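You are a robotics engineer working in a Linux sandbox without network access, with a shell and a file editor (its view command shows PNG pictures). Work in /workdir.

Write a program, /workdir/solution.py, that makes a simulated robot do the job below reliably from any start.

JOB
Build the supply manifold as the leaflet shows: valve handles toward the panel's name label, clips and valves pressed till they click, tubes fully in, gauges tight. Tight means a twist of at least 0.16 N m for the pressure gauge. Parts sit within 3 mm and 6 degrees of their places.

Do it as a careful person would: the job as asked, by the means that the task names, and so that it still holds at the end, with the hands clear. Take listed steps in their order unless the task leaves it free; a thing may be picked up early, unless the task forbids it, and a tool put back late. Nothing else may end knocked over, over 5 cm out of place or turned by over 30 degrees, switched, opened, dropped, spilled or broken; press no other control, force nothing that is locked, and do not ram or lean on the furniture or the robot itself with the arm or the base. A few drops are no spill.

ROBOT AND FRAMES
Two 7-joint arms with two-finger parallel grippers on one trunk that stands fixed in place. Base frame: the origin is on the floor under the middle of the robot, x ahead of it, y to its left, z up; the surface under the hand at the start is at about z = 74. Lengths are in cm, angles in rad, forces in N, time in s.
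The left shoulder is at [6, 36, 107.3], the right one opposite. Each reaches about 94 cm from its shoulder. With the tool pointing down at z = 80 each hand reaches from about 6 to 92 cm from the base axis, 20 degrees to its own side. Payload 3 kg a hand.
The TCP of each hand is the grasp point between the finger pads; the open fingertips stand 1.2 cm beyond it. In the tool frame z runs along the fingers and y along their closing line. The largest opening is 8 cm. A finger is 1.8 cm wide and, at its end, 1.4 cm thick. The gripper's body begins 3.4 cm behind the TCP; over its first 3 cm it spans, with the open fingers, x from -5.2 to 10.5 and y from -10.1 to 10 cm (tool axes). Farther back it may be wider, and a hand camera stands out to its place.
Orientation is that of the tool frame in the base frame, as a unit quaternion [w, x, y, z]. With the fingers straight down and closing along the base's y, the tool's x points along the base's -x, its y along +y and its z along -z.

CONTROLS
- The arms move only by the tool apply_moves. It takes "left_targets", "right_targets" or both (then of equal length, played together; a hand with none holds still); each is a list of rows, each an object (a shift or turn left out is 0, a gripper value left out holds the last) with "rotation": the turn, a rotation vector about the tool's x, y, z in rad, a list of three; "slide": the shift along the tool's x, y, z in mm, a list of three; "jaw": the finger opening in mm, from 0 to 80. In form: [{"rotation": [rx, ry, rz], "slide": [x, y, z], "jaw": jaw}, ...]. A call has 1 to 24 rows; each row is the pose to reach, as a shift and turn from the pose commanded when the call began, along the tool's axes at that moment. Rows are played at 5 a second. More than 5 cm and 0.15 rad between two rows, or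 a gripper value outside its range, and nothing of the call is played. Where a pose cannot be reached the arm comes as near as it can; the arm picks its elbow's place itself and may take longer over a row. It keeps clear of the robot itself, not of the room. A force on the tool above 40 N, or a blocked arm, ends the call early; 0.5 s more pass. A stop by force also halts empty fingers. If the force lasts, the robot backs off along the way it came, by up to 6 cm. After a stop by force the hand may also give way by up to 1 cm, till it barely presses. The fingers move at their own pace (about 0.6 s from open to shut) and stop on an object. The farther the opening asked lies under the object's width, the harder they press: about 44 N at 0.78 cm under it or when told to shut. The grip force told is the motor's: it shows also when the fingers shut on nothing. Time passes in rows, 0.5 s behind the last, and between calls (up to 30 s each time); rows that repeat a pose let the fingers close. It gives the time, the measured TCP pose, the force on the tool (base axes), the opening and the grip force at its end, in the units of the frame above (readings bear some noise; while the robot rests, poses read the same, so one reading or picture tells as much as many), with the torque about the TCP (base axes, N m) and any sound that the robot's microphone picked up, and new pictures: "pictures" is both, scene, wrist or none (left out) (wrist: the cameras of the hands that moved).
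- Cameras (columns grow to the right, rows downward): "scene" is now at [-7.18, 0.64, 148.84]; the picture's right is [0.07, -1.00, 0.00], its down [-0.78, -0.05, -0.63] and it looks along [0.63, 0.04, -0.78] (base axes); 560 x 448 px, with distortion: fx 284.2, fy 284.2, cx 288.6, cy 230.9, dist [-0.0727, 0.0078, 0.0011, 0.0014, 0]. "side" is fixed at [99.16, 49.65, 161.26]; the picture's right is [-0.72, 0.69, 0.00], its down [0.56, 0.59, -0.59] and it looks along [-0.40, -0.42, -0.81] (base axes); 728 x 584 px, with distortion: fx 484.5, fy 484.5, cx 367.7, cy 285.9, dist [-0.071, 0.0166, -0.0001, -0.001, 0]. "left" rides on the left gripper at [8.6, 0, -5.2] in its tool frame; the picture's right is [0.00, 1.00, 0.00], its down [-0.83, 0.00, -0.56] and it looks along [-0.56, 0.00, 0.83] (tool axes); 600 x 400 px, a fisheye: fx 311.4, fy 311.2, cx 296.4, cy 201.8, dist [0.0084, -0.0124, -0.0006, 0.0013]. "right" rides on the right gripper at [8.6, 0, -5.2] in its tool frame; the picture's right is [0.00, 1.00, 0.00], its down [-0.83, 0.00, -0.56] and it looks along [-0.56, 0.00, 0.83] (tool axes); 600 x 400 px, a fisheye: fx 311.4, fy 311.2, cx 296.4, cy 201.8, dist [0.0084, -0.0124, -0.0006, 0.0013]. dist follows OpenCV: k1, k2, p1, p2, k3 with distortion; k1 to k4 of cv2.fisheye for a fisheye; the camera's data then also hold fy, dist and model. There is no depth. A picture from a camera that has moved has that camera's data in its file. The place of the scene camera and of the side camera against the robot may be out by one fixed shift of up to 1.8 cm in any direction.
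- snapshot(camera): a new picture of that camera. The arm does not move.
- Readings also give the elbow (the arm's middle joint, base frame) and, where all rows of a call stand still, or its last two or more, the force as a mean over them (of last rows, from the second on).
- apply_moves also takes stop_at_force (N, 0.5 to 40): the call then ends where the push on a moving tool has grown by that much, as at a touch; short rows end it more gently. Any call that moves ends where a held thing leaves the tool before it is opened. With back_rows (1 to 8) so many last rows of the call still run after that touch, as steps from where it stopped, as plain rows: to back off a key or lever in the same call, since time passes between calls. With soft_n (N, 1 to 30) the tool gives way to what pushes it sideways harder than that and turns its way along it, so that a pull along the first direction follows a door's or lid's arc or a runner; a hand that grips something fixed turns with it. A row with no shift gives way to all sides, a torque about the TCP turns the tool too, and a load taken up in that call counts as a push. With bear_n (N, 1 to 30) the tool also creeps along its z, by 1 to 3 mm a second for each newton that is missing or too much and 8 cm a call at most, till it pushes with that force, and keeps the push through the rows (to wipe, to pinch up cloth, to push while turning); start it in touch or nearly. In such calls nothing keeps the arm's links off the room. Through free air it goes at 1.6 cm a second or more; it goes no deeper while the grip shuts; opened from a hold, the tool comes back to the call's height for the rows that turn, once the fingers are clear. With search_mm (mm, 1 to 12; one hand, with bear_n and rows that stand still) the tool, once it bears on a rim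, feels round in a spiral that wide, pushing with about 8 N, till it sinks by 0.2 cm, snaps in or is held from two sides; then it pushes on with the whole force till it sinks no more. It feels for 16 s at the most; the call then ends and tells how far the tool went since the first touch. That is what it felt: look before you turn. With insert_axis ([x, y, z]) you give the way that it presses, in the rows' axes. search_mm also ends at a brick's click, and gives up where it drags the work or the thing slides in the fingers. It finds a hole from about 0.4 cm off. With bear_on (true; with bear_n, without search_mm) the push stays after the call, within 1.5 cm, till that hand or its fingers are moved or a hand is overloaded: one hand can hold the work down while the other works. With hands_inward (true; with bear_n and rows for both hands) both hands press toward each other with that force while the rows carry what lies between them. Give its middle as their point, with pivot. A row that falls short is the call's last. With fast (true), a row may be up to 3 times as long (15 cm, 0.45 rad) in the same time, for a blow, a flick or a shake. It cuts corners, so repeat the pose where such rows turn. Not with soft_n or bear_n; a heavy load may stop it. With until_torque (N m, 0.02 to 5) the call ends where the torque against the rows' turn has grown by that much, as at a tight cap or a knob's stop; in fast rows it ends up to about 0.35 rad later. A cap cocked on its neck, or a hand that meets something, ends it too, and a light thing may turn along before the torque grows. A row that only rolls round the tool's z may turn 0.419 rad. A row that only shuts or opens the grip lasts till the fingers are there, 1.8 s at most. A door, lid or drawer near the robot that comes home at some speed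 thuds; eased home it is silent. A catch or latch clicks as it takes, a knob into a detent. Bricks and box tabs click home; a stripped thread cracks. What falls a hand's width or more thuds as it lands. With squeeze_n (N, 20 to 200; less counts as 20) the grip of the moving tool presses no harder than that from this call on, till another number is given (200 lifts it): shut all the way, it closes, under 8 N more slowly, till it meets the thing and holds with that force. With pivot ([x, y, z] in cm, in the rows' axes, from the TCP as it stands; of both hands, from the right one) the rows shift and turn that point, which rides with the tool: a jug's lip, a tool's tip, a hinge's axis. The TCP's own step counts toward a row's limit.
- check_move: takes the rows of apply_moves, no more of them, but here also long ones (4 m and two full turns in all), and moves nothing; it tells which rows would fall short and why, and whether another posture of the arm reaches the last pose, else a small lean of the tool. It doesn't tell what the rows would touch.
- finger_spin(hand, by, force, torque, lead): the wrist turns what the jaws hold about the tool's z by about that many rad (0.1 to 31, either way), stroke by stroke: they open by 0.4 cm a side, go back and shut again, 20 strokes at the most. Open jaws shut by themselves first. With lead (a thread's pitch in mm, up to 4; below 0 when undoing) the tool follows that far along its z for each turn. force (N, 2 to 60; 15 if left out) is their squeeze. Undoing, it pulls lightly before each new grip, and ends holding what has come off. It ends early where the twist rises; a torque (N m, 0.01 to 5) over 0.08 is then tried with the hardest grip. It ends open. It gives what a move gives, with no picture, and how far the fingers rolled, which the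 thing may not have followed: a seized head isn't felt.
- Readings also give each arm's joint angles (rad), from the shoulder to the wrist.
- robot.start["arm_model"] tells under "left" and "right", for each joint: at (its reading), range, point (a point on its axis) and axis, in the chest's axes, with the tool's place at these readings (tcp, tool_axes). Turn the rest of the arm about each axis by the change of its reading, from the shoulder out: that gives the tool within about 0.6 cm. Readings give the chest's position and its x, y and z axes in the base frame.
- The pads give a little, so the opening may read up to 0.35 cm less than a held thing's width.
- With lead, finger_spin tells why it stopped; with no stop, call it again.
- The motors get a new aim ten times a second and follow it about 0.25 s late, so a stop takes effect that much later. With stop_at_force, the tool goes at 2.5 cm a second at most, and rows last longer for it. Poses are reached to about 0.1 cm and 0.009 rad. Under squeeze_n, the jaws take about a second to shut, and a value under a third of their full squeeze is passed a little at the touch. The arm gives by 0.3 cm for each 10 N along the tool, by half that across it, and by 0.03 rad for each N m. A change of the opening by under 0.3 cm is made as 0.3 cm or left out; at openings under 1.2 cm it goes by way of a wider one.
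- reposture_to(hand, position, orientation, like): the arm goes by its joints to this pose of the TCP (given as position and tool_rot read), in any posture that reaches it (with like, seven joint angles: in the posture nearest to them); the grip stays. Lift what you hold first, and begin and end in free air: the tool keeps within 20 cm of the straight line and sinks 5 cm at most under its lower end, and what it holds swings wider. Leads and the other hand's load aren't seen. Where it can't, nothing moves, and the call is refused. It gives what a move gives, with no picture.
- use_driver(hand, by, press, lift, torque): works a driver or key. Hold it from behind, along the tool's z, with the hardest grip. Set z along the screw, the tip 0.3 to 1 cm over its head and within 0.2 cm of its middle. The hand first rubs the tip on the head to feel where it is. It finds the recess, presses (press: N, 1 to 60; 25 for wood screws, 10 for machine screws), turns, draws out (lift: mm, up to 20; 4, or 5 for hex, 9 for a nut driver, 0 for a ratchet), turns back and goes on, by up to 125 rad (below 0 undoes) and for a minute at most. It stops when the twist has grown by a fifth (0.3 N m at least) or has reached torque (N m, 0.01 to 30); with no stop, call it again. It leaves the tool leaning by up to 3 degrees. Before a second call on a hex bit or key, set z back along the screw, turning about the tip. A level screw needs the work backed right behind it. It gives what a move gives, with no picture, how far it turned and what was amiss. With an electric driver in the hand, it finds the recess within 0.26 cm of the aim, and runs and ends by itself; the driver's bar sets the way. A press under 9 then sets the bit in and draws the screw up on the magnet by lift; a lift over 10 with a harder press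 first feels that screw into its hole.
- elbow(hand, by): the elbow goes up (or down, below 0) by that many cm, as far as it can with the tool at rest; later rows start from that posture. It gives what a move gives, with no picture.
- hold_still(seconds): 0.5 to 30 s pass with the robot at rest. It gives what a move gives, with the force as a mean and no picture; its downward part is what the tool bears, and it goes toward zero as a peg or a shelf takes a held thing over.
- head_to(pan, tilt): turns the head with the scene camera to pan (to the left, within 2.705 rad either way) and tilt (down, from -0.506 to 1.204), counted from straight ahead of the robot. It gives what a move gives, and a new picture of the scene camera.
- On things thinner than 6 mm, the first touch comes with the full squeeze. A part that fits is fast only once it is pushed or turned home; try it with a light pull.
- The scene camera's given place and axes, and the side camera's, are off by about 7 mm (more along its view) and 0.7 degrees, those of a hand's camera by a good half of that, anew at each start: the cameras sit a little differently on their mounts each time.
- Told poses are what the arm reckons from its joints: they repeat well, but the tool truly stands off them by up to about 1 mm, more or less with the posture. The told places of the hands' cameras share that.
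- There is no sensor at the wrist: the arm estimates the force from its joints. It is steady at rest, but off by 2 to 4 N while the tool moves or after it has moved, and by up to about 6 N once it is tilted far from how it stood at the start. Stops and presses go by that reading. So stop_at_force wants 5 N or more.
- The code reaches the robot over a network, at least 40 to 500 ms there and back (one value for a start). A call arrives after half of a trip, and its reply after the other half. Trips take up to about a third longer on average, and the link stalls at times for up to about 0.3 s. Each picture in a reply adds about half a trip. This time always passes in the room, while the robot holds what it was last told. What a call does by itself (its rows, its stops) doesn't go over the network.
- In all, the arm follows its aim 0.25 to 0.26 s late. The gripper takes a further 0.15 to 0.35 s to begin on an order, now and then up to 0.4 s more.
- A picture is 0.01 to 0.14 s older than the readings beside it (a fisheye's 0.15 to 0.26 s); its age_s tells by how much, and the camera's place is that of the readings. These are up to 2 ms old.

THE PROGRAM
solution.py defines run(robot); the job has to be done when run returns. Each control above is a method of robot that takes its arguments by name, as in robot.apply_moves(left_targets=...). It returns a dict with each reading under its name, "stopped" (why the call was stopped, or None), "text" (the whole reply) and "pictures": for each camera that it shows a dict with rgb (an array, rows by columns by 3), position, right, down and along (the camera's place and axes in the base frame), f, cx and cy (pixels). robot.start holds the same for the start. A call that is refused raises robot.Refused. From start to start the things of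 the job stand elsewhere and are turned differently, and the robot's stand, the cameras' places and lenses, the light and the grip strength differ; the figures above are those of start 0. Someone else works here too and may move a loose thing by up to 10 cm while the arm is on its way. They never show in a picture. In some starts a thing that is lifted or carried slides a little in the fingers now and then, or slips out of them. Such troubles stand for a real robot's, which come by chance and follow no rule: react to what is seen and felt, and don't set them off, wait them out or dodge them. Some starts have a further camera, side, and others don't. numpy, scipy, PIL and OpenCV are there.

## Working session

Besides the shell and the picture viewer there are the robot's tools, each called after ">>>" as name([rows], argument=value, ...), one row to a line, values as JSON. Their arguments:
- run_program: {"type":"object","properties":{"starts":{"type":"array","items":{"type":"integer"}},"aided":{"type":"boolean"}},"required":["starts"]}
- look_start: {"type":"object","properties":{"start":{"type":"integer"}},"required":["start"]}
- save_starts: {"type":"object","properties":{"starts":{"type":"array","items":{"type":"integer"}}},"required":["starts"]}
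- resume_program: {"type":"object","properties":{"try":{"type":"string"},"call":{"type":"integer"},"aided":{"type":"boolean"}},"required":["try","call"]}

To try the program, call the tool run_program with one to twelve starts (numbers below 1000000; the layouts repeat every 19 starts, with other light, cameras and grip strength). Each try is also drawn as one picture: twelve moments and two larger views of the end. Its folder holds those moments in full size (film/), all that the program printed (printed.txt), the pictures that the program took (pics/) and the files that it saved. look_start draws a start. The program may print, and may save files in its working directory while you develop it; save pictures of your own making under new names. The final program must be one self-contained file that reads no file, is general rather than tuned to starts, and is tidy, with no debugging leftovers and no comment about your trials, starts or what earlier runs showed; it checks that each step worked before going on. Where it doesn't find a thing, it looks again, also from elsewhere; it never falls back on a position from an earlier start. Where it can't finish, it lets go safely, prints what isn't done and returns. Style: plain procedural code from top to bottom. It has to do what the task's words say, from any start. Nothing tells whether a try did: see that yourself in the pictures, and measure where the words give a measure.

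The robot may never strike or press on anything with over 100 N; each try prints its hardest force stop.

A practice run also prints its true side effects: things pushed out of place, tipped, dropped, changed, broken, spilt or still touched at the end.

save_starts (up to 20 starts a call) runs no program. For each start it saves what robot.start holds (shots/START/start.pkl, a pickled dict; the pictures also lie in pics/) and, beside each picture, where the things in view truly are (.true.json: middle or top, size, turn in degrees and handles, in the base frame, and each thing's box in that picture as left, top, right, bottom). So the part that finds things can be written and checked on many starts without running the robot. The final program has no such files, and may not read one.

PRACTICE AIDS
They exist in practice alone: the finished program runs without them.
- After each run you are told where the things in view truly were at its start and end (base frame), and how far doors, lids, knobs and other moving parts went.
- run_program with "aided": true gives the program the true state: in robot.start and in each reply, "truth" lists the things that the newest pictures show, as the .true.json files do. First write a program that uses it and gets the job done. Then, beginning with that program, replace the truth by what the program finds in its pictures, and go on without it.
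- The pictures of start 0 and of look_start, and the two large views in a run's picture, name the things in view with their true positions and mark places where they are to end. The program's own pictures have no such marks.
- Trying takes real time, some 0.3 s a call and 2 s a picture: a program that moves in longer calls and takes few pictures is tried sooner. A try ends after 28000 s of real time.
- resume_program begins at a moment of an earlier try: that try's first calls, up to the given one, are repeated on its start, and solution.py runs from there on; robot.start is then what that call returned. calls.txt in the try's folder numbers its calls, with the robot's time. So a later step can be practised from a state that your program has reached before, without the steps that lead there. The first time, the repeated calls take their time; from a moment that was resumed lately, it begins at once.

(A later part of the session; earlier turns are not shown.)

```bash
cd /workdir && cat src/a_head.py src/c_shapes.py
```

```text
"""Builds the supply manifold with two arms and their hand cameras.

The hands' cameras survey the table, and models of the parts are fitted to the pictures' edges. The leaflet's steps
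are then taken one by one: a part is picked up, passed to the other hand where that turns it upright, lined up over
its seat by sight, pressed home or spun tight, and looked at again. A step that fails is retried after a new look.

Lengths are in cm and angles in rad. A pose is a 4 x 4 matrix; most helpers also take stacks of them.
"""
import contextlib
import functools
import itertools
import math
from types import SimpleNamespace

import cv2
import numpy as np
from scipy import ndimage, sparse
from scipy.linalg import block_diag
from scipy.sparse.csgraph import dijkstra
from scipy.spatial.distance import cdist
from scipy.spatial.transform import Rotation

ARMS = ("left", "right")
OTHER = {"left": "right", "right": "left"}
SIDE = {"left": 1.0, "right": -1.0}
X, Y, Z = np.eye(3)

state = SimpleNamespace()


class Setback(Exception):
    """A step did not work out; the caller may look again and retry it."""


def among(thing, things):
    return any(thing is other for other in things)


# ---------------------------------------------------------------- poses

def norm(v):
    return np.linalg.norm(v, axis=-1)


def unit(v):
    v = np.asarray(v, float)
    return v / np.maximum(norm(v), 1e-12)[..., None]


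def pose(position=(0, 0, 0), rotation=np.eye(3)):
    position, rotation = np.asarray(position, float), np.asarray(rotation, float)
    out = np.zeros(np.broadcast_shapes(position.shape[:-1], rotation.shape[:-2]) + (4, 4))
    out[..., :3, :3], out[..., :3, 3], out[..., 3, 3] = rotation, position, 1.0
    return out


def shift(x=0.0, y=0.0, z=0.0):
    return pose(np.stack(np.broadcast_arrays(x, y, z), -1))


def spin(vector):
    """The pose that turns by a rotation vector."""
    vector = np.asarray(vector, float)
    matrix = Rotation.from_rotvec(vector.reshape(-1, 3)).as_matrix()
    return pose(rotation=matrix.reshape(vector.shape + (3,)))


def turn(axis, angle):
    return spin(np.asarray(angle, float)[..., None] * axis)


def turn_vector(poses):
    vector = Rotation.from_matrix(poses[..., :3, :3].reshape(-1, 3, 3)).as_rotvec()
    return vector.reshape(poses.shape[:-2] + (3,))


def inverse(poses):
    back = np.swapaxes(poses[..., :3, :3], -1, -2)
    return pose(-(back @ poses[..., :3, 3:])[..., 0], back)


def place(poses, points):
    """Points (n, 3) carried by a pose, or by each of a stack of poses."""
    return np.asarray(points, float) @ np.swapaxes(poses[..., :3, :3], -1, -2) + poses[..., None, :3, 3]


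def frame(position, z_axis, x_hint):
    z_axis = unit(z_axis)
    y_axis = unit(np.cross(z_axis, x_hint))
    return pose(position, np.stack(np.broadcast_arrays(np.cross(y_axis, z_axis), y_axis, z_axis), -1))


def moved(poses, offset):
    """Poses shifted along the base's axes."""
    return pose(poses[..., :3, 3] + offset, poses[..., :3, :3])


def gap(first, second):
    """Distance and angle between poses."""
    step = inverse(first) @ second
    return norm(step[..., :3, 3]), norm(turn_vector(step))


def blend(first, second, shares):
    step = inverse(first) @ second
    shares = np.asarray(shares, float)[:, None]
    return first @ moved(spin(shares * turn_vector(step)), shares * step[:3, 3])


def combinations(*choices):
    """All products of one pose from each stack, in order."""
    out = np.eye(4)[None]
    for stack in choices:
        out = (out[:, None] @ np.reshape(stack, (1, -1, 4, 4))).reshape(-1, 4, 4)
    return out


DOWN = turn(Y, math.pi)


# ---------------------------------------------------------------- shapes of the parts and of the hand

COLOURS = ("green", "wood", "brass", "copper", "red", "blue", "black", "white", "other")
SOLID = np.dtype([("pose", float, (4, 4)), ("half", float, 3), ("round", bool), ("colour", int)])

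TABLE = 74.0
BOARD, PANEL = 0.9, 1.85
ROW = {"red": 5.0, "blue": -3.8}
SADDLE, PIN = 12.2, 2.06
STUBS, NIPPLE = (-8.4, -3.0, 2.4), 8.0
LEAN = 0.52
PEG, PEGS = 0.45, np.array([(x, y, 0) for x in (4, -2) for y in (-10.5, -3.5, 3.5)] + [(-0.4, 11, 0)])


def box(centre, size, colour="other", turned=np.eye(4)):
    return shift(*centre) @ turned, np.array(size) / 2, False, COLOURS.index(colour)


def rod(centre, radius, length, colour="other", turned=np.eye(4)):
    return shift(*centre) @ turned, (radius, radius, length / 2), True, COLOURS.index(colour)


def panel_shape(colour):
    """The plate with its name label toward -y, and two saddles with pins for each header."""
    solids = [box((0, 0, PANEL / 2), (32.85, 18.85, PANEL), "wood"), box((0, -8.5, PANEL), (12, 1.4, 0.04), "white")]
    for colour, row in ROW.items():
        solids.append(box((0, row - 2.8, PANEL), (7, 1.6, 0.04), colour))
        for end in (-1, 1):
            solids.append(box((end * SADDLE, row, 2.24), (2.0, 5.6, 0.78), colour))
            solids.append(box((end * 14.51, row, 2.95), (0.76, 2.38, 2.2), colour))
            for side in (-1, 1):
                solids.append(rod((end * SADDLE, row + side * PIN, 4.1), 0.49, 2.94, colour))
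                solids.append(rod((end * SADDLE, row + side * PIN, 6.13), 0.27, 1.14))
    return solids


def board_shape(colour):
    return [box((0, 0, BOARD / 2), (23.85, 29.85, BOARD), "wood")]


def leaflet_shape(colour):
    return [box((0, 0, 15), (0.3, 42, 30), "white")]


def header_shape(colour):
    """The bar with its coloured ends, the gauge's nipple and three stubs for the valves."""
    solids = [box((0, 0, 0), (26.3, 2.9, 2.9), "brass"), rod((NIPPLE, 0, 2.15), 0.6, 1.4, "brass")]
    solids += [box((end * 13.55, 0, 0), (0.8, 2.75, 2.75), colour) for end in (-1, 1)]
    for along in STUBS:
        solids += [rod((along, 0, 1.67), 1.22, 0.45, "brass"), rod((along, 0, 2.83), 0.77, 1.88, "copper"),
                   rod((along, 0, 3.78), 0.59, 0.04, "black")]
    return solids


def clip_shape(colour):
    return [box((0, 0, 0), (1.8, 5.8, 1.18), "black")]


def gauge_shape(colour):
    return [rod((0, 0, 1.03), 2.08, 1.68, "black"), rod((0, 0, 2.04), 1.87, 0.34, "black"),
            rod((0, 0, 2.22), 1.82, 0.04, "white"), rod((0, 0, -0.98), 1.04, 2.35, "brass")]


def valve_shape(colour):
    return [rod((0, 0, 0), 1.3, 5.2, "brass"), rod((0, 0, 0), 1.38, 1.8, "brass"),
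            rod((0, 0, 2.78), 1.25, 0.36, "black"), rod((0, 0, -2.78), 1.25, 0.36, "black"),
            rod((0, -1.7, 0), 0.38, 0.8, "brass", turn(X, math.pi / 2)),
            box((0, -2.35, 0), (0.85, 0.6, 3.25), colour)]


def tube_shape(colour):
    return [rod((0, 0, 0), 0.79, 7.5, colour)]


SHAPES = {"panel": panel_shape, "board": board_shape, "leaflet": leaflet_shape, "header": header_shape,
          "clip": clip_shape, "gauge": gauge_shape, "valve": valve_shape, "tube": tube_shape}

PARTS = ("header", "tube", "gauge", "valve", "clip")
ROUND = turn(Z, np.arange(24) * math.pi / 12)
SYMMETRIES = {"header": ROUND[:1], "clip": ROUND[::12], "gauge": ROUND, "valve": ROUND[:1], "tube": ROUND}

# These parts look alike either way up, but are made to go on one way only.
REVERSIBLE, FLIP = ("clip", "valve", "tube"), turn(Y, math.pi)


def either_way_up(kind):
    return np.array([np.eye(4), FLIP][:1 + (kind in REVERSIBLE)])


PALM = np.array([box((0, 0, -4.9), (4.4, 20.6, 3.0)), box((0, 0, -9.0), (6.0, 20.8, 5.2)),
                 box((-4.0, 0, -6.5), (2.5, 3.4, 4.0)), box((9.3, 0, -6.4), (2.6, 2.6, 2.6), turned=turn(Y, -0.6)),
                 box((5.6, 0, -8.0), (7.0, 1.0, 1.0), turned=turn(Y, -0.4)), box((0, 0, -13.5), (6.4, 19, 4.4)),
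                 rod((0, 0, -19), 4.6, 16)], SOLID)


def finger_shape(opening):
    solids = []
    for side in (-1, 1):
        solids += [box((0, side * (opening / 2 + 0.73), 0.3), (1.8, 1.46, 1.8)),
                   box((0, side * (opening / 2 + 1.4), -1.1), (2.0, 1.4, 1.0)),
                   box((0, side * (opening / 2 + 1.7), -2.5), (2.1, 1.9, 1.8))]
    return np.array(solids, SOLID)


def placed(where, solids, grown=0.0):
    solids = solids.copy()
    solids["pose"] = where @ solids["pose"]
    solids["half"] += grown
    return solids


def surface(solids, spacing):
    """Points on the solids' surfaces, edges included."""
    points = []
    for solid in solids:
        half = solid["half"]
        ticks = [np.linspace(-reach, reach, 1 + math.ceil(2 * reach / spacing)) for reach in half]
        if solid["round"]:
            rings = [(half[0], z) for z in ticks[2]]
            rings += [(radius, end * half[2]) for radius in ticks[0][:-1] if radius >= 0 for end in (-1, 1)]
            own = np.array([(radius * math.cos(angle), radius * math.sin(angle), z) for radius, z in rings
                            for angle in np.linspace(0, 2 * math.pi, 2 + int(7 * radius / spacing))[:-1]])
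        else:
            own = np.stack(np.meshgrid(*ticks), -1).reshape(-1, 3)
            own = own[(np.abs(own) > half - 1e-9).any(1)]
        points.append(place(solid["pose"], own))
    return np.concatenate(points)


def distance_to(solids, points):
    """Distance from points (..., 3) to the nearest solid; below 0 inside."""
    flat, back = np.float32(points).reshape(-1, 3).T, np.float32(inverse(solids["pose"]))
    own = np.abs(back[:, :3, :3] @ flat + back[:, :3, 3:])
    own[solids["round"], 0], own[solids["round"], 1] = np.hypot(*own[solids["round"], :2].swapaxes(0, 1)), 0
    beyond = own - np.float32(solids["half"])[..., None]
    distances = np.sqrt((np.maximum(beyond, 0) ** 2).sum(1)) + np.minimum(beyond.max(1), 0)
    return distances.min(0).reshape(np.shape(points)[:-1])


def cast(solids, origins, rays):
    """For unit rays: the distance to the first solid that each meets, and its index (-1: none)."""
    origins = np.broadcast_to(origins, rays.shape)
    centres = solids["pose"][:, :3, 3]
    ahead = rays @ centres.T - (rays * origins).sum(1)[:, None]
    apart = (centres ** 2).sum(1) - 2 * origins @ centres.T + (origins ** 2).sum(1)[:, None] - ahead ** 2
    ray, index = np.nonzero(apart < (solids["half"] ** 2).sum(1))
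    axes, half, is_round = solids["pose"][index, :3, :3], solids["half"][index], solids["round"][index]
    start = np.einsum("ni,nij->nj", origins[ray] - centres[index], axes)
    way = np.einsum("ni,nij->nj", rays[ray], axes) + 1e-12
    middle, reach = -start / way, half / np.abs(way)
    slope = (way[:, :2] ** 2).sum(1)
    closest = -(start[:, :2] * way[:, :2]).sum(1) / slope
    inside = (half[:, 0] ** 2 - ((start[:, :2] + closest[:, None] * way[:, :2]) ** 2).sum(1)) / slope
    middle[is_round, :2] = closest[is_round, None]
    reach[is_round, :2] = (np.sign(inside) * np.sqrt(np.abs(inside)))[is_round, None]
    enter, leave = (middle - reach).max(1), (middle + reach).min(1)
    hits = np.nonzero((enter < leave) & (enter > 0))[0]
    hits = hits[np.argsort(-enter[hits])]
    depth, first = np.full(len(rays), np.inf), np.full(len(rays), -1)
    depth[ray[hits]], first[ray[hits]] = enter[hits], index[hits]
    return depth, first


def rims(solids, spacing):
    """Points on the solids' sharp edges, with the edge's direction, its two faces' normals and its solid."""
    found, owners = [], []
    for index, solid in enumerate(solids):
        half, own = solid["half"], []
        if solid["round"]:
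            for angle in np.linspace(0, 2 * math.pi, max(12, int(6.3 * half[0] / spacing)), endpoint=False):
                out = math.cos(angle) * X + math.sin(angle) * Y
                own += [(half * (out + cap), np.cross(Z, out), out, cap) for cap in (Z, -Z)]
        else:
            for along, first, second in ((X, Y, Z), (Y, Z, X), (Z, X, Y)):
                count = round(2 * half @ along / spacing)
                for step, one, two in itertools.product(range(count), (first, -first), (second, -second)):
                    own.append((half * (along * ((2 * step + 1) / count - 1) + one + two), along, one, two))
        own = np.reshape(own, (-1, 4, 3)) @ solid["pose"][:3, :3].T
        own[:, 0] += solid["pose"][:3, 3]
        found.append(own)
        owners += [index] * len(own)
    return np.concatenate(found), np.array(owners)


@functools.lru_cache(None)
def shape_of(kind, colour):
    solids = np.array(SHAPES[kind](colour), SOLID)
    size = (norm(solids["pose"][:, :3, 3]) + norm(solids["half"])).max()
    spacing = 0.25 if size < 8 else 0.5
    return dict(solids=solids, size=size, spacing=spacing, rims=rims(solids, spacing),
                dense=surface(solids, 0.18), points=surface(solids, 2 * spacing))


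def new_thing(kind, colour, where):
    return SimpleNamespace(kind=kind, colour=colour, pose=where, mounted=False, top_known=False,
                           **shape_of(kind, colour))


PALM_POINTS = np.concatenate([surface(PALM[:5], 0.8), surface(PALM[5:], 1.5)])
```

```bash
cd /workdir && cat held.py; cat rep.py; cat ed.py; cat src/x_dev.py
```

```text
"""python3 held.py RUN:pic ... -> v/a.png : crops round the held part, with the outline expected before the fit"""
from rep import *
import sys
ims=[]
for a in sys.argv[1:]:
    run,n=a.split(':'); run=run[:3]+'_start'+run[4:]; v=view_at(run,int(n)); im=(v.rgb*state.gain[v.camera]).clip(0,255).astype(np.uint8)
    th=next(iter(state.holds.values())).thing if state.holds else min(loose_parts(),key=lambda t:norm(t.pose[:3,3]-tool_pose(v.camera)[:3,3]))
    c,r=project(v,th.pose[None,:3,3]); x,y=int(np.clip(c[0],0,599)),int(np.clip(r[0],0,399))
    im=cv2.resize(np.pad(im,((120,120),(120,120),(0,0)))[y:y+240,x:x+240],None,fx=2,fy=2,interpolation=cv2.INTER_CUBIC)
    for cc,rr in zip(*project(v,outline(th,camera_pose(v)[:3,3])[0])): cv2.circle(im,(int((cc-x+120)*2),int((rr-y+120)*2)),1,(0,255,0),-1)
    cv2.putText(im,a,(5,15),0,0.5,(255,255,0)); ims.append(im)
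save(ims,min(len(ims),3),gamma=0.7)
"""offline replay helpers for executor runs"""
from lib import *
from crop import picfiles
def records(run):
    out={}
    with open(f'/workdir/runs/{run}/views.pkl','rb') as f:
        while True:
            try: r=pickle.load(f); out[r['n']]=r
            except EOFError: return out
def things_of(light):
    out=[]
    for t in light:
        n=new_thing(t['kind'],t['colour'],t['pose']); vars(n).update(t); out.append(n)
    return out
def open_state(run,n=None):
    fs=sorted(glob.glob(f'/workdir/runs/{run}/state*.pkl')); f=[x for x in fs if n is None or int(x[-8:-4])<=n][-1:] or fs[:1]
    d=pickle.load(open(f[0],'rb')); vars(state).update(d); state.things=things_of(d['things']); state.panel=state.things[d['panel']]; state.lost=[]
    state.ground=(cv2.imdecode(d['ground'],-1)/100+70).astype(np.float32); state.steps=leaflet_steps()
    for s,i in zip(state.steps,d['parts']): s.part=None if i is None else state.things[i]
    state.holds={a:SimpleNamespace(**dict(h,thing=state.things[h['thing']])) for a,h in d['holds'].items()}
_cache={}
def view_at(run,n,world=True):
    """the view n; with world, also the state as it was when that was taken"""
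    if run not in _cache: _cache[run]=records(run),picfiles(run)
    r=_cache[run][0][n]
    if world:
        open_state(run,n); state.things=things_of(r['things']); state.panel=[t for t in state.things if t.kind=='panel'][0]; state.mount=dict(r['mount'])
        state.holds={a:SimpleNamespace(thing=state.things[i],grasp=g,width=w) for a,(i,g,w) in r['holds'].items()}
        state.reply={}
        for a,T in r['tool'].items():
            x,y,z,w=Rotation.from_matrix(T[:3,:3]).as_quat(); state.reply[a+'_position']=T[:3,3]; state.reply[a+'_tool_rot']=[w,x,y,z]
    v=new_view(r['arm'],load_pic(_cache[run][1][n]),r['hands'],[(state.things[i] if world else None,s) for i,s in r['loads']]); v.n=n
    return read_colours(v)
def flat(v,T,w,res):
    xs,ys=np.meshgrid(np.arange(-w*res,w*res+1)/res,-np.arange(-w*res,w*res+1)/res)
    P=place(T,np.stack([xs,ys,0*xs],-1).reshape(-1,3)).reshape(xs.shape+(3,)); c,r=project(v,P)
    return cv2.remap((v.rgb*state.gain[v.camera]).clip(0,255).astype(np.uint8),c.astype(np.float32),r.astype(np.float32),cv2.INTER_CUBIC)
def save(ims,cols,name='a',gamma=1.0):
    ims=list(ims)
    while len(ims)%cols: ims.append(0*ims[0])
    im=np.vstack([np.hstack(ims[i:i+cols]) for i in range(0,len(ims),cols)])
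    cv2.imwrite(f'/workdir/v/{name}.png',(255*(im[...,::-1]/255)**gamma).astype(np.uint8))
import re
def at_checkpoint(run,n):
    """the state at a checkpoint, with the arms as the log has them"""
    R=records(run); view_at(run,max(k for k in R if k<=n+1)); open_state(run,n); state.clicks=0
    for l in open(f'/workdir/runs/{run}/log.txt'):
        m=re.match(r'  #(\d+) [\d.]+ \w+ ([lr]) .* o=([\d.-]+) .* q=(\[.*?\])',l)
        if m and int(m[1])<=n:
            arm={'l':'left','r':'right'}[m[2]]; q=np.array(eval(m[4])); T=forward(arm,q[None])[0][0]; T[:3,3]=eval(re.search(r'p=(\[.*?\])',l)[1])
            x,y,z,w=Rotation.from_matrix(T[:3,:3]).as_quat()
            state.reply.update({arm+'_opening':float(m[3]),arm+'_joint angles':q,arm+'_position':T[:3,3],arm+'_tool_rot':[w,x,y,z]})
def sub(f,a,b,n=1):
    f='/workdir/src/'+f; s=open(f).read(); assert s.count(a)==n,(f,a,s.count(a)); open(f,'w').write(s.replace(a,b))
def between(f,a,b,new):
    f='/workdir/src/'+f; s=open(f).read(); i=s.index(a); j=s.index(b,i) if b else len(s); open(f,'w').write(s[:i]+new+s[j:])


# ---- dev helpers
import pickle, time, traceback, os, resource
DEV = SimpleNamespace(calls=0, views=[], truth=None)
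def true_error(t,axes=np.eye(3)):
    if not DEV.truth: return ''
    c=place(t.pose,[{'panel':(0,0,3.35),'header':(0,0,1.15),'valve':(0,-0.65,0)}.get(t.kind,(0,0,0))])[0]
    L=[x for x in DEV.truth if t.kind in x['name'] and norm(c-x['centre'])<5]
    if not L: return ' T?'
    x=min(L,key=lambda x:norm(c-x['centre'])); yaw=math.degrees(math.atan2(t.pose[1,0],t.pose[0,0])); tilt=math.degrees(math.acos(np.clip(t.pose[2,2],-1,1)))
    return f" T[err {np.round((c-x['centre'])@axes,2)} dyaw {(yaw-x['yaw']+180)%360-180:.0f} tilt {tilt:.0f}/{x['tilt']} z {x['centre'][2]}]"
def log(*a):
    with open('log.txt','a') as f: f.write(' '.join(map(str,a))+'\n')
def sp(T):
    return f"{np.round(T[:3,3],2)} r{np.round(np.degrees(turn_vector(T)),1)}"
class Counted:
    def __init__(s,r): s.r=r
    def __getattr__(s,k):
        v=getattr(s.r,k)
        if k in ('start','Refused'): return v
        def f(**a):
            DEV.calls+=1
            r=v(**a)
            if k=='snapshot': DEV.truth=r.get('truth')
            return r
        return f
_command=command
def command(control,**a):
    r=_command(control,**a)
    arms=[k for k in ARMS if k+'_targets' in a or a.get('hand')==k]
    extra=[l for l in r['text'].split('\n') if not any(l.startswith(k) for k in ('left_','right_','clock','chest','head','left joints allow','right joints allow','stops so far','hardest press'))]
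    opts={k:(np.round(v,2).tolist() if isinstance(v,list) else v) for k,v in a.items() if 'targets' not in k and k!='hand'}
    for arm in arms or ['left']:
        rows=a.get(arm+'_targets')
        last='' if not rows else f"{len(rows)}r {np.round(rows[-1]['slide'],1)} {np.round(norm(np.array(rows[-1]['rotation'])),2)} j{np.round(rows[-1].get('jaw',-1))}"
        log(f"  #{DEV.calls} {r['clock']:.1f} {control[:5]} {arm[0]} {last} {opts or ''} -> p={r[arm+'_position']} F={r.get(arm+'_mean force',r[arm+'_wrist_force'])} M={r[arm+'_wrist_torque']} o={opening(arm)} g={r[arm+'_gripper_force']} q={np.round(joints(arm),2).tolist()} ap={arms_apart(arm,joints(arm)[None],joints(OTHER[arm])[None])[0]:.0f} | {' / '.join(extra)}")
    return r
def light(things): return [{k:v for k,v in vars(t).items() if k not in ('solids','size','spacing','rims','dense','points')} for t in things]
_look=look
def look(arm):
    v=_look(arm); v.n=DEV.calls+1
    log(f"  #{DEV.calls} look {arm} pic {v.n}")
    with open('views.pkl','ab') as f:
        pickle.dump(dict(n=v.n,arm=arm,hands=v.hands,loads=[([t is l for t in state.things].index(True),s) for l,s in v.loads],things=light(state.things),mount=dict(state.mount),
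          truth=DEV.truth,tool={a:tool_pose(a) for a in ARMS},holds={a:([t is h.thing for t in state.things].index(True),h.grasp,h.width) for a,h in state.holds.items()}),f)
    return v
_refine=refine
def refine(views,things,*a,**k):
    found=_refine(views,things,*a,**k)
    if len(views)<=2 and OVERLAYS:
        for e in found:
            im=np.sqrt(2.0*e.view.light).clip(0,255).astype(np.uint8); im=cv2.resize(im,None,fx=2,fy=2,interpolation=cv2.INTER_CUBIC)
            c,r=project(e.view,e.points)
            for x,y,o,q in zip(c,r,e.offsets,e.clear):
                col=(255,0,255) if q<0.15 else (0,255,0) if abs(o)<0.8 else (255,255,0) if o>0 else (0,255,255)
                cv2.circle(im,(int(((x+0.5)*2-0.5)*16),int(((y+0.5)*2-0.5)*16)),20,col,-1,cv2.LINE_AA,4)
            cv2.imwrite(f"o{e.view.n:04d}_{things[0].kind if len(things)==1 else 'all'}.jpg",im[...,::-1])
    return found
def traced(name,after=None,before=None):
    inner=globals()[name]
    def outer(*a,**k):
        b=before(*a,**k) if before else None
        try: r=inner(*a,**k)
        except Setback as e:
            log(f'!! {name}: {e}'); raise
        if after: log(f'{name}:',after(b,r,*a,**k))
        return r
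    globals()[name]=outer
traced('fit_held',lambda b,r,arm,views:f"{state.holds[arm].thing.kind} sup {state.holds[arm].thing.support:.2f} moved in tool {sp(inverse(state.holds[arm].grasp)@b)} now {sp(state.holds[arm].thing.pose)}{' DOUBT'*bool(state.holds[arm].doubtful)}{true_error(state.holds[arm].thing,tool_pose(arm)[:3,:3])}",lambda arm,views:state.holds[arm].grasp)
traced('fit_panel',lambda b,r,*a:f"sup {state.panel.support:.2f}/{state.panel.border:.0f} moved {sp(inverse(b)@state.panel.pose)}",lambda *a:state.panel.pose)
traced('astray',lambda b,r,views,things,upd=():' '.join(f"{t.kind[0]}{getattr(t,'support',-1):.2f}/{getattr(t,'border',0):.0f}" for t in things if best_views(views,t,1))+' | '+' '.join(sp(moved(t.pose@inverse(pose(rotation=p[:3,:3])),-p[:3,3])) for t,p in zip(upd,b) if t)+f' GONE {[(t.kind,np.round(t.pose[:3,3],1)) for t in r]}'*bool(r),lambda views,things,upd=():[t.pose if t else None for t in upd])
traced('plan_step',lambda b,p,c,seat:f"{time.process_time()-b:.1f}s cost {p.cost:.1f}"+(f" {p.thing.kind} at {sp(p.thing.pose)} {p.arm} w{p.width:.2f} grasp {sp(p.grasp)} lean {np.degrees(np.arccos(np.clip(-(p.thing.pose@p.grasp)[2,2],-1,1))):.0f} way {p.way and (sp(p.way.grasp),round(float(p.way.room),1))} mounting {p.mounting} goal {sp(p.goal)}" if np.isfinite(p.cost) else ''),lambda *a:time.process_time())
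traced('mount',lambda b,r,arm,step:f"DONE {step.kind} off seat {sp(inverse(seat_of(step))@step.part.pose)} in panel {sp(inverse(state.panel.pose)@step.part.pose)} t={state.reply['clock']}")
traced('sits_on_seat',lambda b,r,t,step,views:f"{r} sup {t.support:.2f}/{t.border:.0f} off {sp(inverse(seat_of(step))@t.pose)}{true_error(t)} panel{true_error(state.panel)}")
traced('handle_angle',lambda b,r,arm,step:f'{np.degrees(r):.1f} {true_error(step.part)}'); traced('square_up'); traced('leave_edge',lambda b,r,arm:f'{state.holds[arm].thing.pose[0,3]-state.front:.0f} from edge, went {np.round(tool_pose(arm)[:3,3]-b,1)}',lambda arm:tool_pose(arm)[:3,3])
traced('handle_offset',lambda b,r,views,t:f"{r:.3f} views {[v.n for v in views]} {true_error(t)}")
traced('tighten',lambda b,r,*a:(r,state.reply['stopped'])); traced('push_in'); traced('side_views',lambda b,r,*a:len(r)); traced('tell_ends'); traced('next_pick'); traced('bring_within_grasp'); traced('get_rid_of_load',lambda *a:'DONE')
traced('hand_over',lambda *a:'DONE',lambda giver,way:log('handover',giver,sp(way.meeting),'take',sp(way.grasp),way.width,way.room))
traced('inspect',lambda *a:[i for i,s in enumerate(state.steps) if not s.part],lambda:checkpoint())
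traced('search',lambda *a:f'lacking {lacking()}')
traced('set_down',lambda *a:'DONE'); traced('pick',lambda *a:'DONE'); traced('line_up',lambda *a:'DONE'); traced('travel')
traced('survey',lambda *a:f'cpu {time.process_time():.0f} lacking {lacking()}\n'+'\n'.join(f"   {t.kind} {t.colour} {sp(t.pose)} {getattr(t,'support',0):.2f}" for t in state.things)+f"\n mounts {[sp(m) for m in state.mount.values()]}")
def checkpoint():
    d={k:v for k,v in vars(state).items() if k not in ('robot','reply','things','panel','steps','holds','lost','model','ground')}
    idx=lambda t:None if t is None else [t is o for o in state.things].index(True)
    d.update(things=light(state.things),panel=idx(state.panel),parts=[idx(s.part) for s in state.steps],ground=cv2.imencode('.png',np.round((state.ground-70)*100).astype(np.uint16))[1],
             holds={a:dict(vars(h),thing=idx(h.thing)) for a,h in state.holds.items()},model=state.model)
    pickle.dump(d,open(f'state{DEV.calls:04d}.pkl','wb')); log(f'== checkpoint {DEV.calls}')
def restore(d):
    vars(state).update(d); state.lost=[]; state.things=[]
    for t in d['things']:
        n=new_thing(t['kind'],t['colour'],t['pose']); vars(n).update(t); state.things.append(n)
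    state.panel=state.things[d['panel']]; state.steps=leaflet_steps()
    for s,i in zip(state.steps,d['parts']): s.part=None if i is None else state.things[i]
    state.holds={a:SimpleNamespace(**dict(h,thing=state.things[h['thing']])) for a,h in d['holds'].items()}
    state.ground=(cv2.imdecode(d['ground'],-1)/100+70).astype(np.float32)
traced('advance',None,lambda step:checkpoint())
def run(robot):
    np.set_printoptions(linewidth=250,suppress=True,legacy='1.25')
    robot=Counted(robot)
    try:
        if RESUME:
            import base64
            restore(pickle.loads(base64.b64decode(RESUME))); state.robot,state.reply=robot,robot.start; DEV.calls=RESUME_CALL
        else:
            begin(robot); prepare()
        dev_job()
        finish()
    except Exception: print(traceback.format_exc()); log(traceback.format_exc())
    print('clock',state.reply['clock'],'cpu',round(time.process_time()),'MB',resource.getrusage(0).ru_maxrss//1000)
def dev_job():
    if not ORDER: return work()
    for i in ORDER:
        if not state.steps[i].part and not accomplish(state.steps[i]): break
```

```bash
cd /workdir && cat slidepics.py; export OMP_NUM_THREADS=1 OPENBLAS_NUM_THREADS=1; python3 slidepics.py '027_*' 2>&1 | tail -40; cat hm.py
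```

```text
import sys,re,glob,numpy as np
for r in sorted(sum((glob.glob('/workdir/runs/'+g) for g in sys.argv[1:]),[])):
    pics=[]
    try: L=open(r+'/log.txt').read().split('\n')
    except: continue
    for l in L:
        m=re.search(r'look (\w+) pic (\d+)',l)
        if m: pics.append(int(m[2]))
        m=re.match(r'fit_held: (\w+) sup (\S+) moved in tool \[(.*?)\] r\[(.*?)\]',l)
        if m:
            d=np.array(m[3].split(),float); a=np.array(m[4].split(),float)
            if np.linalg.norm(d)+3*np.radians(np.linalg.norm(a))>0.55: print(r[-12:-9]+'_'+r[-3:]+':'+str(pics[-1]),m[1],m[2],d,a,l[l.find(' T'):].strip())
027_514:323 clip 0.44 [ 0.16 -0.01  0.17] [  0.3 -17.4   0.1] T?
027_514:329 clip 0.90 [-0.56 -0.    0.16] [-0.8  4.4 -0.4] T?
027_516:269 gauge 0.32 [0.34 0.07 0.67] [  1.6 -20.8   0.8] T[err [-0.12  0.05 -1.15] dyaw 158 tilt 21/2 z 84.7]
027_516:274 gauge 0.40 [-0.69  0.01  1.12] [ 0.3 19.   0.1] T[err [-0.15  0.05 -0.08] dyaw 156 tilt 3/2 z 84.7]
027_516:704 valve 0.88 [ 0.27 -0.02  0.12] [-0.3 -4.7 -1.4] T?
027_519:761 valve 0.55 [-0.38 -0.06 -0.23] [-5.4 16.6  1. ] T?
027_521:371 gauge 0.69 [-0.08  0.08  1.13] [-0.9 -0.5 -0. ] T?
027_522:232 clip 0.70 [ 0.34 -0.12 -0.26] [-1.6 -0.8 -1. ] T?
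027_522:255 tube 0.32 [-0.86 -0.02  0.27] [ -0.4 -21.8  -0.7] T[err [-2.   -0.   -0.55] dyaw -81 tilt 22/4 z 81.7]
027_522:952 valve 0.75 [-0.03 -0.01 -0.04] [  0.8 -10.8   0.1] T?
027_523:681 valve 0.45 [0.13 0.05 0.22] [ -0.3 -16.4   0.9] T?
027_526:84 header 0.65 [0.15 0.01 0.71] [-0.2 -0.1  0.2] T[err [ 0.03 -0.01 -0.05] dyaw 0 tilt 0/0 z 92.0]
027_528:132 header 0.66 [0.1  0.01 0.94] [-0.3  0.2 -0.2] T[err [-0.07 -0.07  0.02] dyaw 0 tilt 1/0 z 91.9]
027_530:88 header 0.74 [-0.09 -0.08  0.51] [  1.4 -39.9   0.4] T[err [-0.13  0.06  0.  ] dyaw -0 tilt 40/39 z 88.7]
027_531:961 valve 0.57 [ 0.47 -0.01  0.02] [  0.3 -15.5  -0.2] T?
027_531:971 valve 0.73 [-0.26 -0.    0.21] [-2.2  8.4 -0.5] T?
027_531:974 valve 0.65 [0.12 0.01 0.06] [ -0.6 -12.   -0.2] T?
027_531:978 valve 0.58 [-0.12  0.    0.01] [ 1.   9.8 -0.8] T?
027_531:993 valve 0.60 [-0.08  0.02  0.45] [ -1.1 -21.4   0.3] T?
from rep import *
def draw(t,r=20,sc=2.2):
    h=height_map([t]); c=t.pose[:3,3]
    xs,ys=np.meshgrid(c[0]-np.arange(-r,r,0.1),c[1]-np.arange(-r,r,0.1),indexing='ij'); H=h[cells_of(np.stack([xs,ys],-1))]-74
    im=cv2.applyColorMap((np.sqrt(np.clip(H/20,0,1))*255).astype(np.uint8),cv2.COLORMAP_VIRIDIS)[...,::-1].copy()
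    for p in place(t.pose,t.dense): im[int((c[0]+r-p[0])*10),int((c[1]+r-p[1])*10)]=(255,0,0)
    return im
CASES=[('027_start521',1019,'tube'),('027_start523',890,'tube'),('027_start528',516,'valve')]
def case(run,n,kind):
    at_checkpoint(run,n); state.failed=[]
    s=[s for s in state.steps if not s.part][0]
    return [t for t in loose_parts() if (t.kind,t.colour)==(s.kind,s.colour)][0],s
if __name__=='__main__':
    ims=[]
    for c in CASES:
        t,s=case(*c); print(c,t.pose[:3,3].round(1),t.pose[:3,2].round(2),t.pose[:3,1].round(2),state.front); ims.append(draw(t))
    save(ims,3)
```

```bash
cd /workdir && export OMP_NUM_THREADS=1 OPENBLAS_NUM_THREADS=1; awk '/== checkpoint 9[45]/{p=1} p' runs/027_start531/log.txt | grep -v '^  #[0-9]* [0-9.]* ' | cut -c1-230 | head -60; python3 held.py 027_531:961 027_531:971 027_531:974 027_531:978 027_531:993 027_519:761
```

```text
(no output)
```

View /workdir/v/a.png

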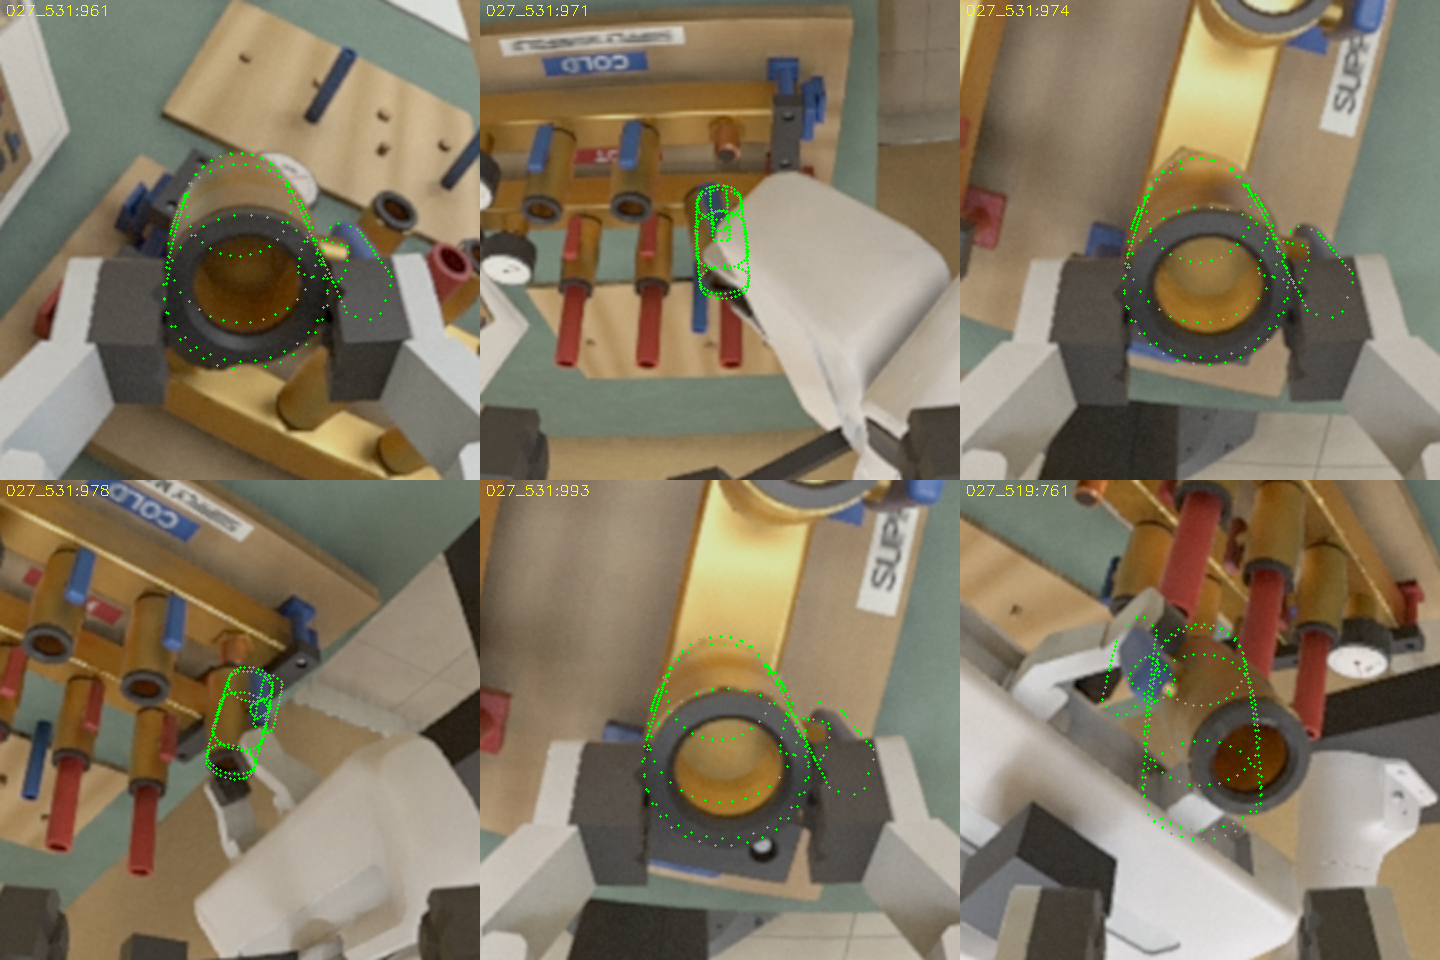

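```bash
cd /workdir && awk '/look .* pic 9[45][0-9]/{p=1} /look .* pic 10[1-9][0-9]/{p=0} p' runs/027_start531/log.txt | grep -v '^  #[0-9]* [0-9.]* [a-z_]* [lr] ' | cut -c1-250 | head -70
```

```text
  #939 look right pic 940
astray: t0.93/44 v0.80/92 t0.65/52 | [ 0.02  0.05 -0.03] r[1.6 0.3 0.6]
  #941 look right pic 942
astray: t0.92/27 v0.90/127 t0.68/59 | [0.04 0.02 0.01] r[-0.8 -0.6 -0.1]
  #946 look right pic 947
fit_held: valve sup 0.83 moved in tool [0.02 0.02 0.04] r[ 0.4 -0.7 -0.6] now [ 56.12 -32.14  80.23] r[ 77.6 -63.3  75. ] T?
leave_edge: 19 from edge, went [0. 0. 0.]
pick: DONE
handover right [66.73  9.98 95.16] r[-48.9 -42.7 -72.4] take [-0.34 -0.09  3.41] r[-168.8  -22.2  -45.2] 2.599114078176605 1.2780004
  #953 look right pic 954
  #954 look left pic 955
fit_held: valve sup 0.77 moved in tool [-0.03  0.02 -0.05] r[-0.2 -0.4  0.3] now [66.66  9.9  95.06] r[-49.7 -42.4 -71.9] T?
  #960 look left pic 961
fit_held: valve sup 0.57 moved in tool [ 0.47 -0.01  0.02] r[  0.3 -15.5  -0.2] now [66.43 10.36 94.73] r[-42.3 -28.2 -78. ] DOUBT T?
hand_over: DONE
  #966 look left pic 967
fit_panel: sup 0.85/223 moved [0.1  0.06 0.02] r[-0.  -0.1  0.1]
astray: h0.36/30 | [ 0.04 -0.1   0.01] r[-0.2  0.1 -0.2]
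fit_held: valve sup 0.66 moved in tool [ 0.04 -0.07  0.06] r[1.9 4.4 0.9] now [47.27 -3.39 88.3 ] r[ 2.9 -3.7 -6.9] DOUBT T?
  #968 look right pic 969
  #970 look right pic 971
side_views: 2
fit_panel: sup 0.88/585 moved [-0.04 -0.06  0.01] r[-0.   0.  -0.1]
astray: h0.61/178 | [-0.03  0.04 -0.03] r[ 0.2 -0.1  0.3]
fit_held: valve sup 0.73 moved in tool [-0.26 -0.    0.21] r[-2.2  8.4 -0.5] now [47.66 -3.49 88.11] r[  2.4 -12.3  -8.3] T?
  #973 look left pic 974
fit_panel: sup 0.90/196 moved [ 0.05  0.1  -0.01] r[ 0.  -0.   0.1]
astray: h0.50/38 | [0.1  0.1  0.02] r[-0.2  0.  -0.5]
fit_held: valve sup 0.65 moved in tool [0.12 0.01 0.06] r[ -0.6 -12.   -0.2] now [46.5  -3.82 85.58] r[-2.9 11.5 -7.7] DOUBT T?
  #975 look right pic 976
  #977 look right pic 978
side_views: 2
fit_panel: sup 0.87/584 moved [-0.01 -0.06  0.01] r[ 0.   0.  -0.1]
astray: h0.63/160 | [-0.12  0.02 -0.03] r[-0.1 -0.1  0.1]
fit_held: valve sup 0.58 moved in tool [-0.12  0.    0.01] r[ 1.   9.8 -0.8] now [47.01 -3.75 85.6 ] r[-0.8  1.9 -6.5] T?
  #980 look left pic 981
fit_panel: sup 0.88/198 moved [-0.01  0.06 -0.  ] r[ 0.  -0.   0.1]
astray: h0.63/36 | [ 0.12 -0.03  0.03] r[ 0.1  0.1 -0.1]
fit_held: valve sup 0.61 moved in tool [-0.05 -0.   -0.04] r[ 0.4  3.1 -0.3] now [47.22 -3.47 85.68] r[ 0.9 -2.9 -7.3] T?
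  #982 look left pic 983
fit_panel: sup 0.90/181 moved [-0.04 -0.   -0.01] r[-0. -0. -0.]
astray: h0.56/36 | [-0.   -0.01  0.  ] r[0.  0.  0.1]
fit_held: valve sup 0.61 moved in tool [-0.07 -0.01 -0.  ] r[ 0.2  0.1 -0.2] now [47.18 -3.49 85.57] r[ 0.1 -0.3 -7.6] T?
  #984 look left pic 985
fit_panel: sup 0.88/181 moved [ 0.03  0.02 -0.  ] r[-0. -0.  0.]
astray: h0.53/40 | [-0. -0.  0.] r[-0.   0.  -0.1]
fit_held: valve sup 0.66 moved in tool [0.05 0.   0.02] r[-0.  -0.2  0.1] now [47.19 -3.42 85.67] r[ 0.2  0.3 -7.7] T?
line_up: DONE
  #992 look left pic 993
fit_held: valve sup 0.60 moved in tool [-0.08  0.02  0.45] r[ -1.1 -21.4   0.3] now [46.   -3.78 82.84] r[-4.7 21.3 -8.7] DOUBT T?
  #995 look left pic 996
fit_panel: sup 0.88/235 moved [0.   0.01 0.01] r[-0.  0.  0.]
sits_on_seat: False sup 0.56/77 off [-0.87 -0.29 -0.14] r[-1.1 17.1  8.6] T? panel T[err [0.02 0.14 0.03] dyaw 0 tilt 0/0 z 77.4]
  #996 look left pic 997
  #998 look left pic 999
  #1000 look left pic 1001
handle_angle: -2.3  T?
mount: DONE valve off seat [0. 0. 0.] r[0. 0. 0.] in panel [-8.4  -3.73  9.27] r[0. 0. 0.] t=2175.0
== checkpoint 1000
plan_step: 6.5s cost 0.7 tube at [ 59.62 -27.12  78.63] r[ -0.1  -0.1 172.8] right w1.58 grasp [-0.  -0.   0.7] r[-173.9  -46.6   -0. ] lean 0 way None mounting True goal [57.78 -5.01 88.05] r[-0.   0.  -7.7]
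  #1002 look right pic 1003
astray: t0.83/46 | [-0.01  0.04  0.01] r[-0.   0.1  0. ]
  #1006 look right pic 1007
astray: t0.91/72 | [ 0.02  0.03 -0.01] r[-0.1 -0.1  0. ]
```

```bash
cd /workdir && grep -H 'sits_on_seat: False' runs/02[127]_*/log.txt | cut -c1-170; echo; cat runs/02[127]_*/printed.txt | grep Setback | sed -E 's/[0-9.]+//g' | sort | uniq -c | sort -rn | head -30
```

```text
runs/021_start400/log.txt:sits_on_seat: False sup 0.84/43 off [-0.32 -0.06 -0.19] r[-0.3  1.9 -0.3] T[err [-0.17 -0.01 -0.17] dyaw -37 tilt 2/0 z 88.0] panel T[err [0.12 
runs/021_start405/log.txt:sits_on_seat: False sup 0.72/50 off [ 0.18  0.33 -0.14] r[ 1.9 -1.2 -0.1] T[err [-0.04 -0.05 -0.11] dyaw -126 tilt 2/0 z 88.0] panel T[err [0.08
runs/021_start413/log.txt:sits_on_seat: False sup 0.84/55 off [ 0.   -0.17 -0.2 ] r[ 0.1 -1.  -5.3] T? panel T[err [ 0.   -0.18  0.  ] dyaw -0 tilt 0/0 z 77.4]
runs/021_start416/log.txt:sits_on_seat: False sup 0.85/45 off [ 0.09 -0.31 -0.28] r[-0.3  0.3  0.2] T[err [-0.21 -0.19 -0.24] dyaw -169 tilt 0/0 z 88.0] panel T[err [ 0.0
runs/021_start417/log.txt:sits_on_seat: False sup 0.73/104 off [-0.15  0.3  -0.14] r[ 0.1  0.4 -0.9] T[err [-0.04  0.17 -0.03] dyaw 178 tilt 0/180 z 83.2] panel T[err [-0
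runs/022_start441/log.txt:sits_on_seat: False sup 0.66/87 off [ 0.08  0.13 -0.36] r[0.4 0.1 1.3] T[err [-0.05 -0.21 -0.3 ] dyaw 1 tilt 0/0 z 83.3] panel T[err [ 0.06 -0.0
runs/022_start444/log.txt:sits_on_seat: False sup 0.68/61 off [0.04 0.01 0.9 ] r[-1.5  1.3  0.8] T[err [-0.06  0.1   0.93] dyaw -32 tilt 2/0 z 88.0] panel T[err [0.03 0.0
runs/022_start448/log.txt:sits_on_seat: False sup 0.82/47 off [-0.37 -0.19 -0.21] r[-0.3  1.5  0.1] T[err [-0.3   0.02 -0.17] dyaw -115 tilt 2/0 z 88.0] panel T[err [ 0.0
runs/022_start453/log.txt:sits_on_seat: False sup 0.75/37 off [-0.08 -0.12  0.62] r[ 0.   0.3 -0.2] T[err [-0.01  0.11  0.62] dyaw -117 tilt 0/0 z 88.0] panel T[err [-0. 
runs/027_start514/log.txt:sits_on_seat: False sup 0.95/68 off [-1.41  0.21 -0.03] r[-0.5 -1.4 -1.5] T? panel T[err [-0.01  0.08  0.04] dyaw -0 tilt 0/0 z 77.4]
runs/027_start514/log.txt:sits_on_seat: False sup 0.87/187 off [-1.47  0.21 -0.07] r[-0.  -0.9 -1.3] T? panel T[err [ 0.   -0.02  0.07] dyaw -0 tilt 0/0 z 77.4]
runs/027_start523/log.txt:sits_on_seat: False sup 0.78/54 off [-0.12  0.08  0.06] r[-2.6  3.8  2.9] T? panel T[err [ 0.03 -0.    0.01] dyaw 0 tilt 0/0 z 77.4]
runs/027_start523/log.txt:sits_on_seat: False sup 0.67/79 off [ 0.08  0.06 -0.35] r[ 0.4 -0.   1.6] T? panel T[err [-0.08 -0.08  0.03] dyaw 0 tilt 0/0 z 77.4]
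runs/027_start529/log.txt:sits_on_seat: False sup 0.84/52 off [ 0.15 -0.14 -0.29] r[ 0.3  0.7 -0. ] T[err [-0.06 -0.41 -0.25] dyaw 82 tilt 1/0 z 88.0] panel T[err [ 0.02 
runs/027_start531/log.txt:sits_on_seat: False sup 0.56/77 off [-0.87 -0.29 -0.14] r[-1.1 17.1  8.6] T? panel T[err [0.02 0.14 0.03] dyaw 0 tilt 0/0 z 77.4]

     27 Setback: the right hand did not get to its aim (stopped in row  (right hand): the held thing left the tool; the commanded pose is now the measured one)
     18 Setback: the left hand did not get to its aim (stopped in row  (left hand): the held thing left the tool; the commanded pose is now the measured one)
     17 Setback: no clear way for the right hand
     16 Setback: found no valve that can be taken
     15 Setback: found no tube that can be taken
     14 Setback: the valve does not click, so it has to be turned over
     10 Setback: a clip is no longer where it was
      9 Setback: the right hand did not get to its aim (stopped in row  (right hand): the force on the tool changed by as much as was asked; the commanded pose now lies on the row's line, as far along as the tool got)
      8 Setback: the valve is not gripped in a way that suits its place
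      5 Setback: the clip does not click, so it has to be turned over
      5 Setback: a tube is no longer where it was
      5 Setback: a gauge is no longer where it was
      4 Setback: no clear way for the left hand
      2 Setback: the tube did not go in
      2 Setback: the right fingers did not close on the clip as they should
      2 Setback: the left hand did not get to its aim (it fell short)
      1 Setback: the left hand did not get to its aim (stopped in row  (left hand): the force on the tool changed by as much as was asked; the commanded pose now lies on the row's line, as far along as the tool got)
      1 Setback: the clip lies out of the left hand's reach
      1 Setback: the clip does not sit as it should
      1 Setback: a valve is no longer where it was
```

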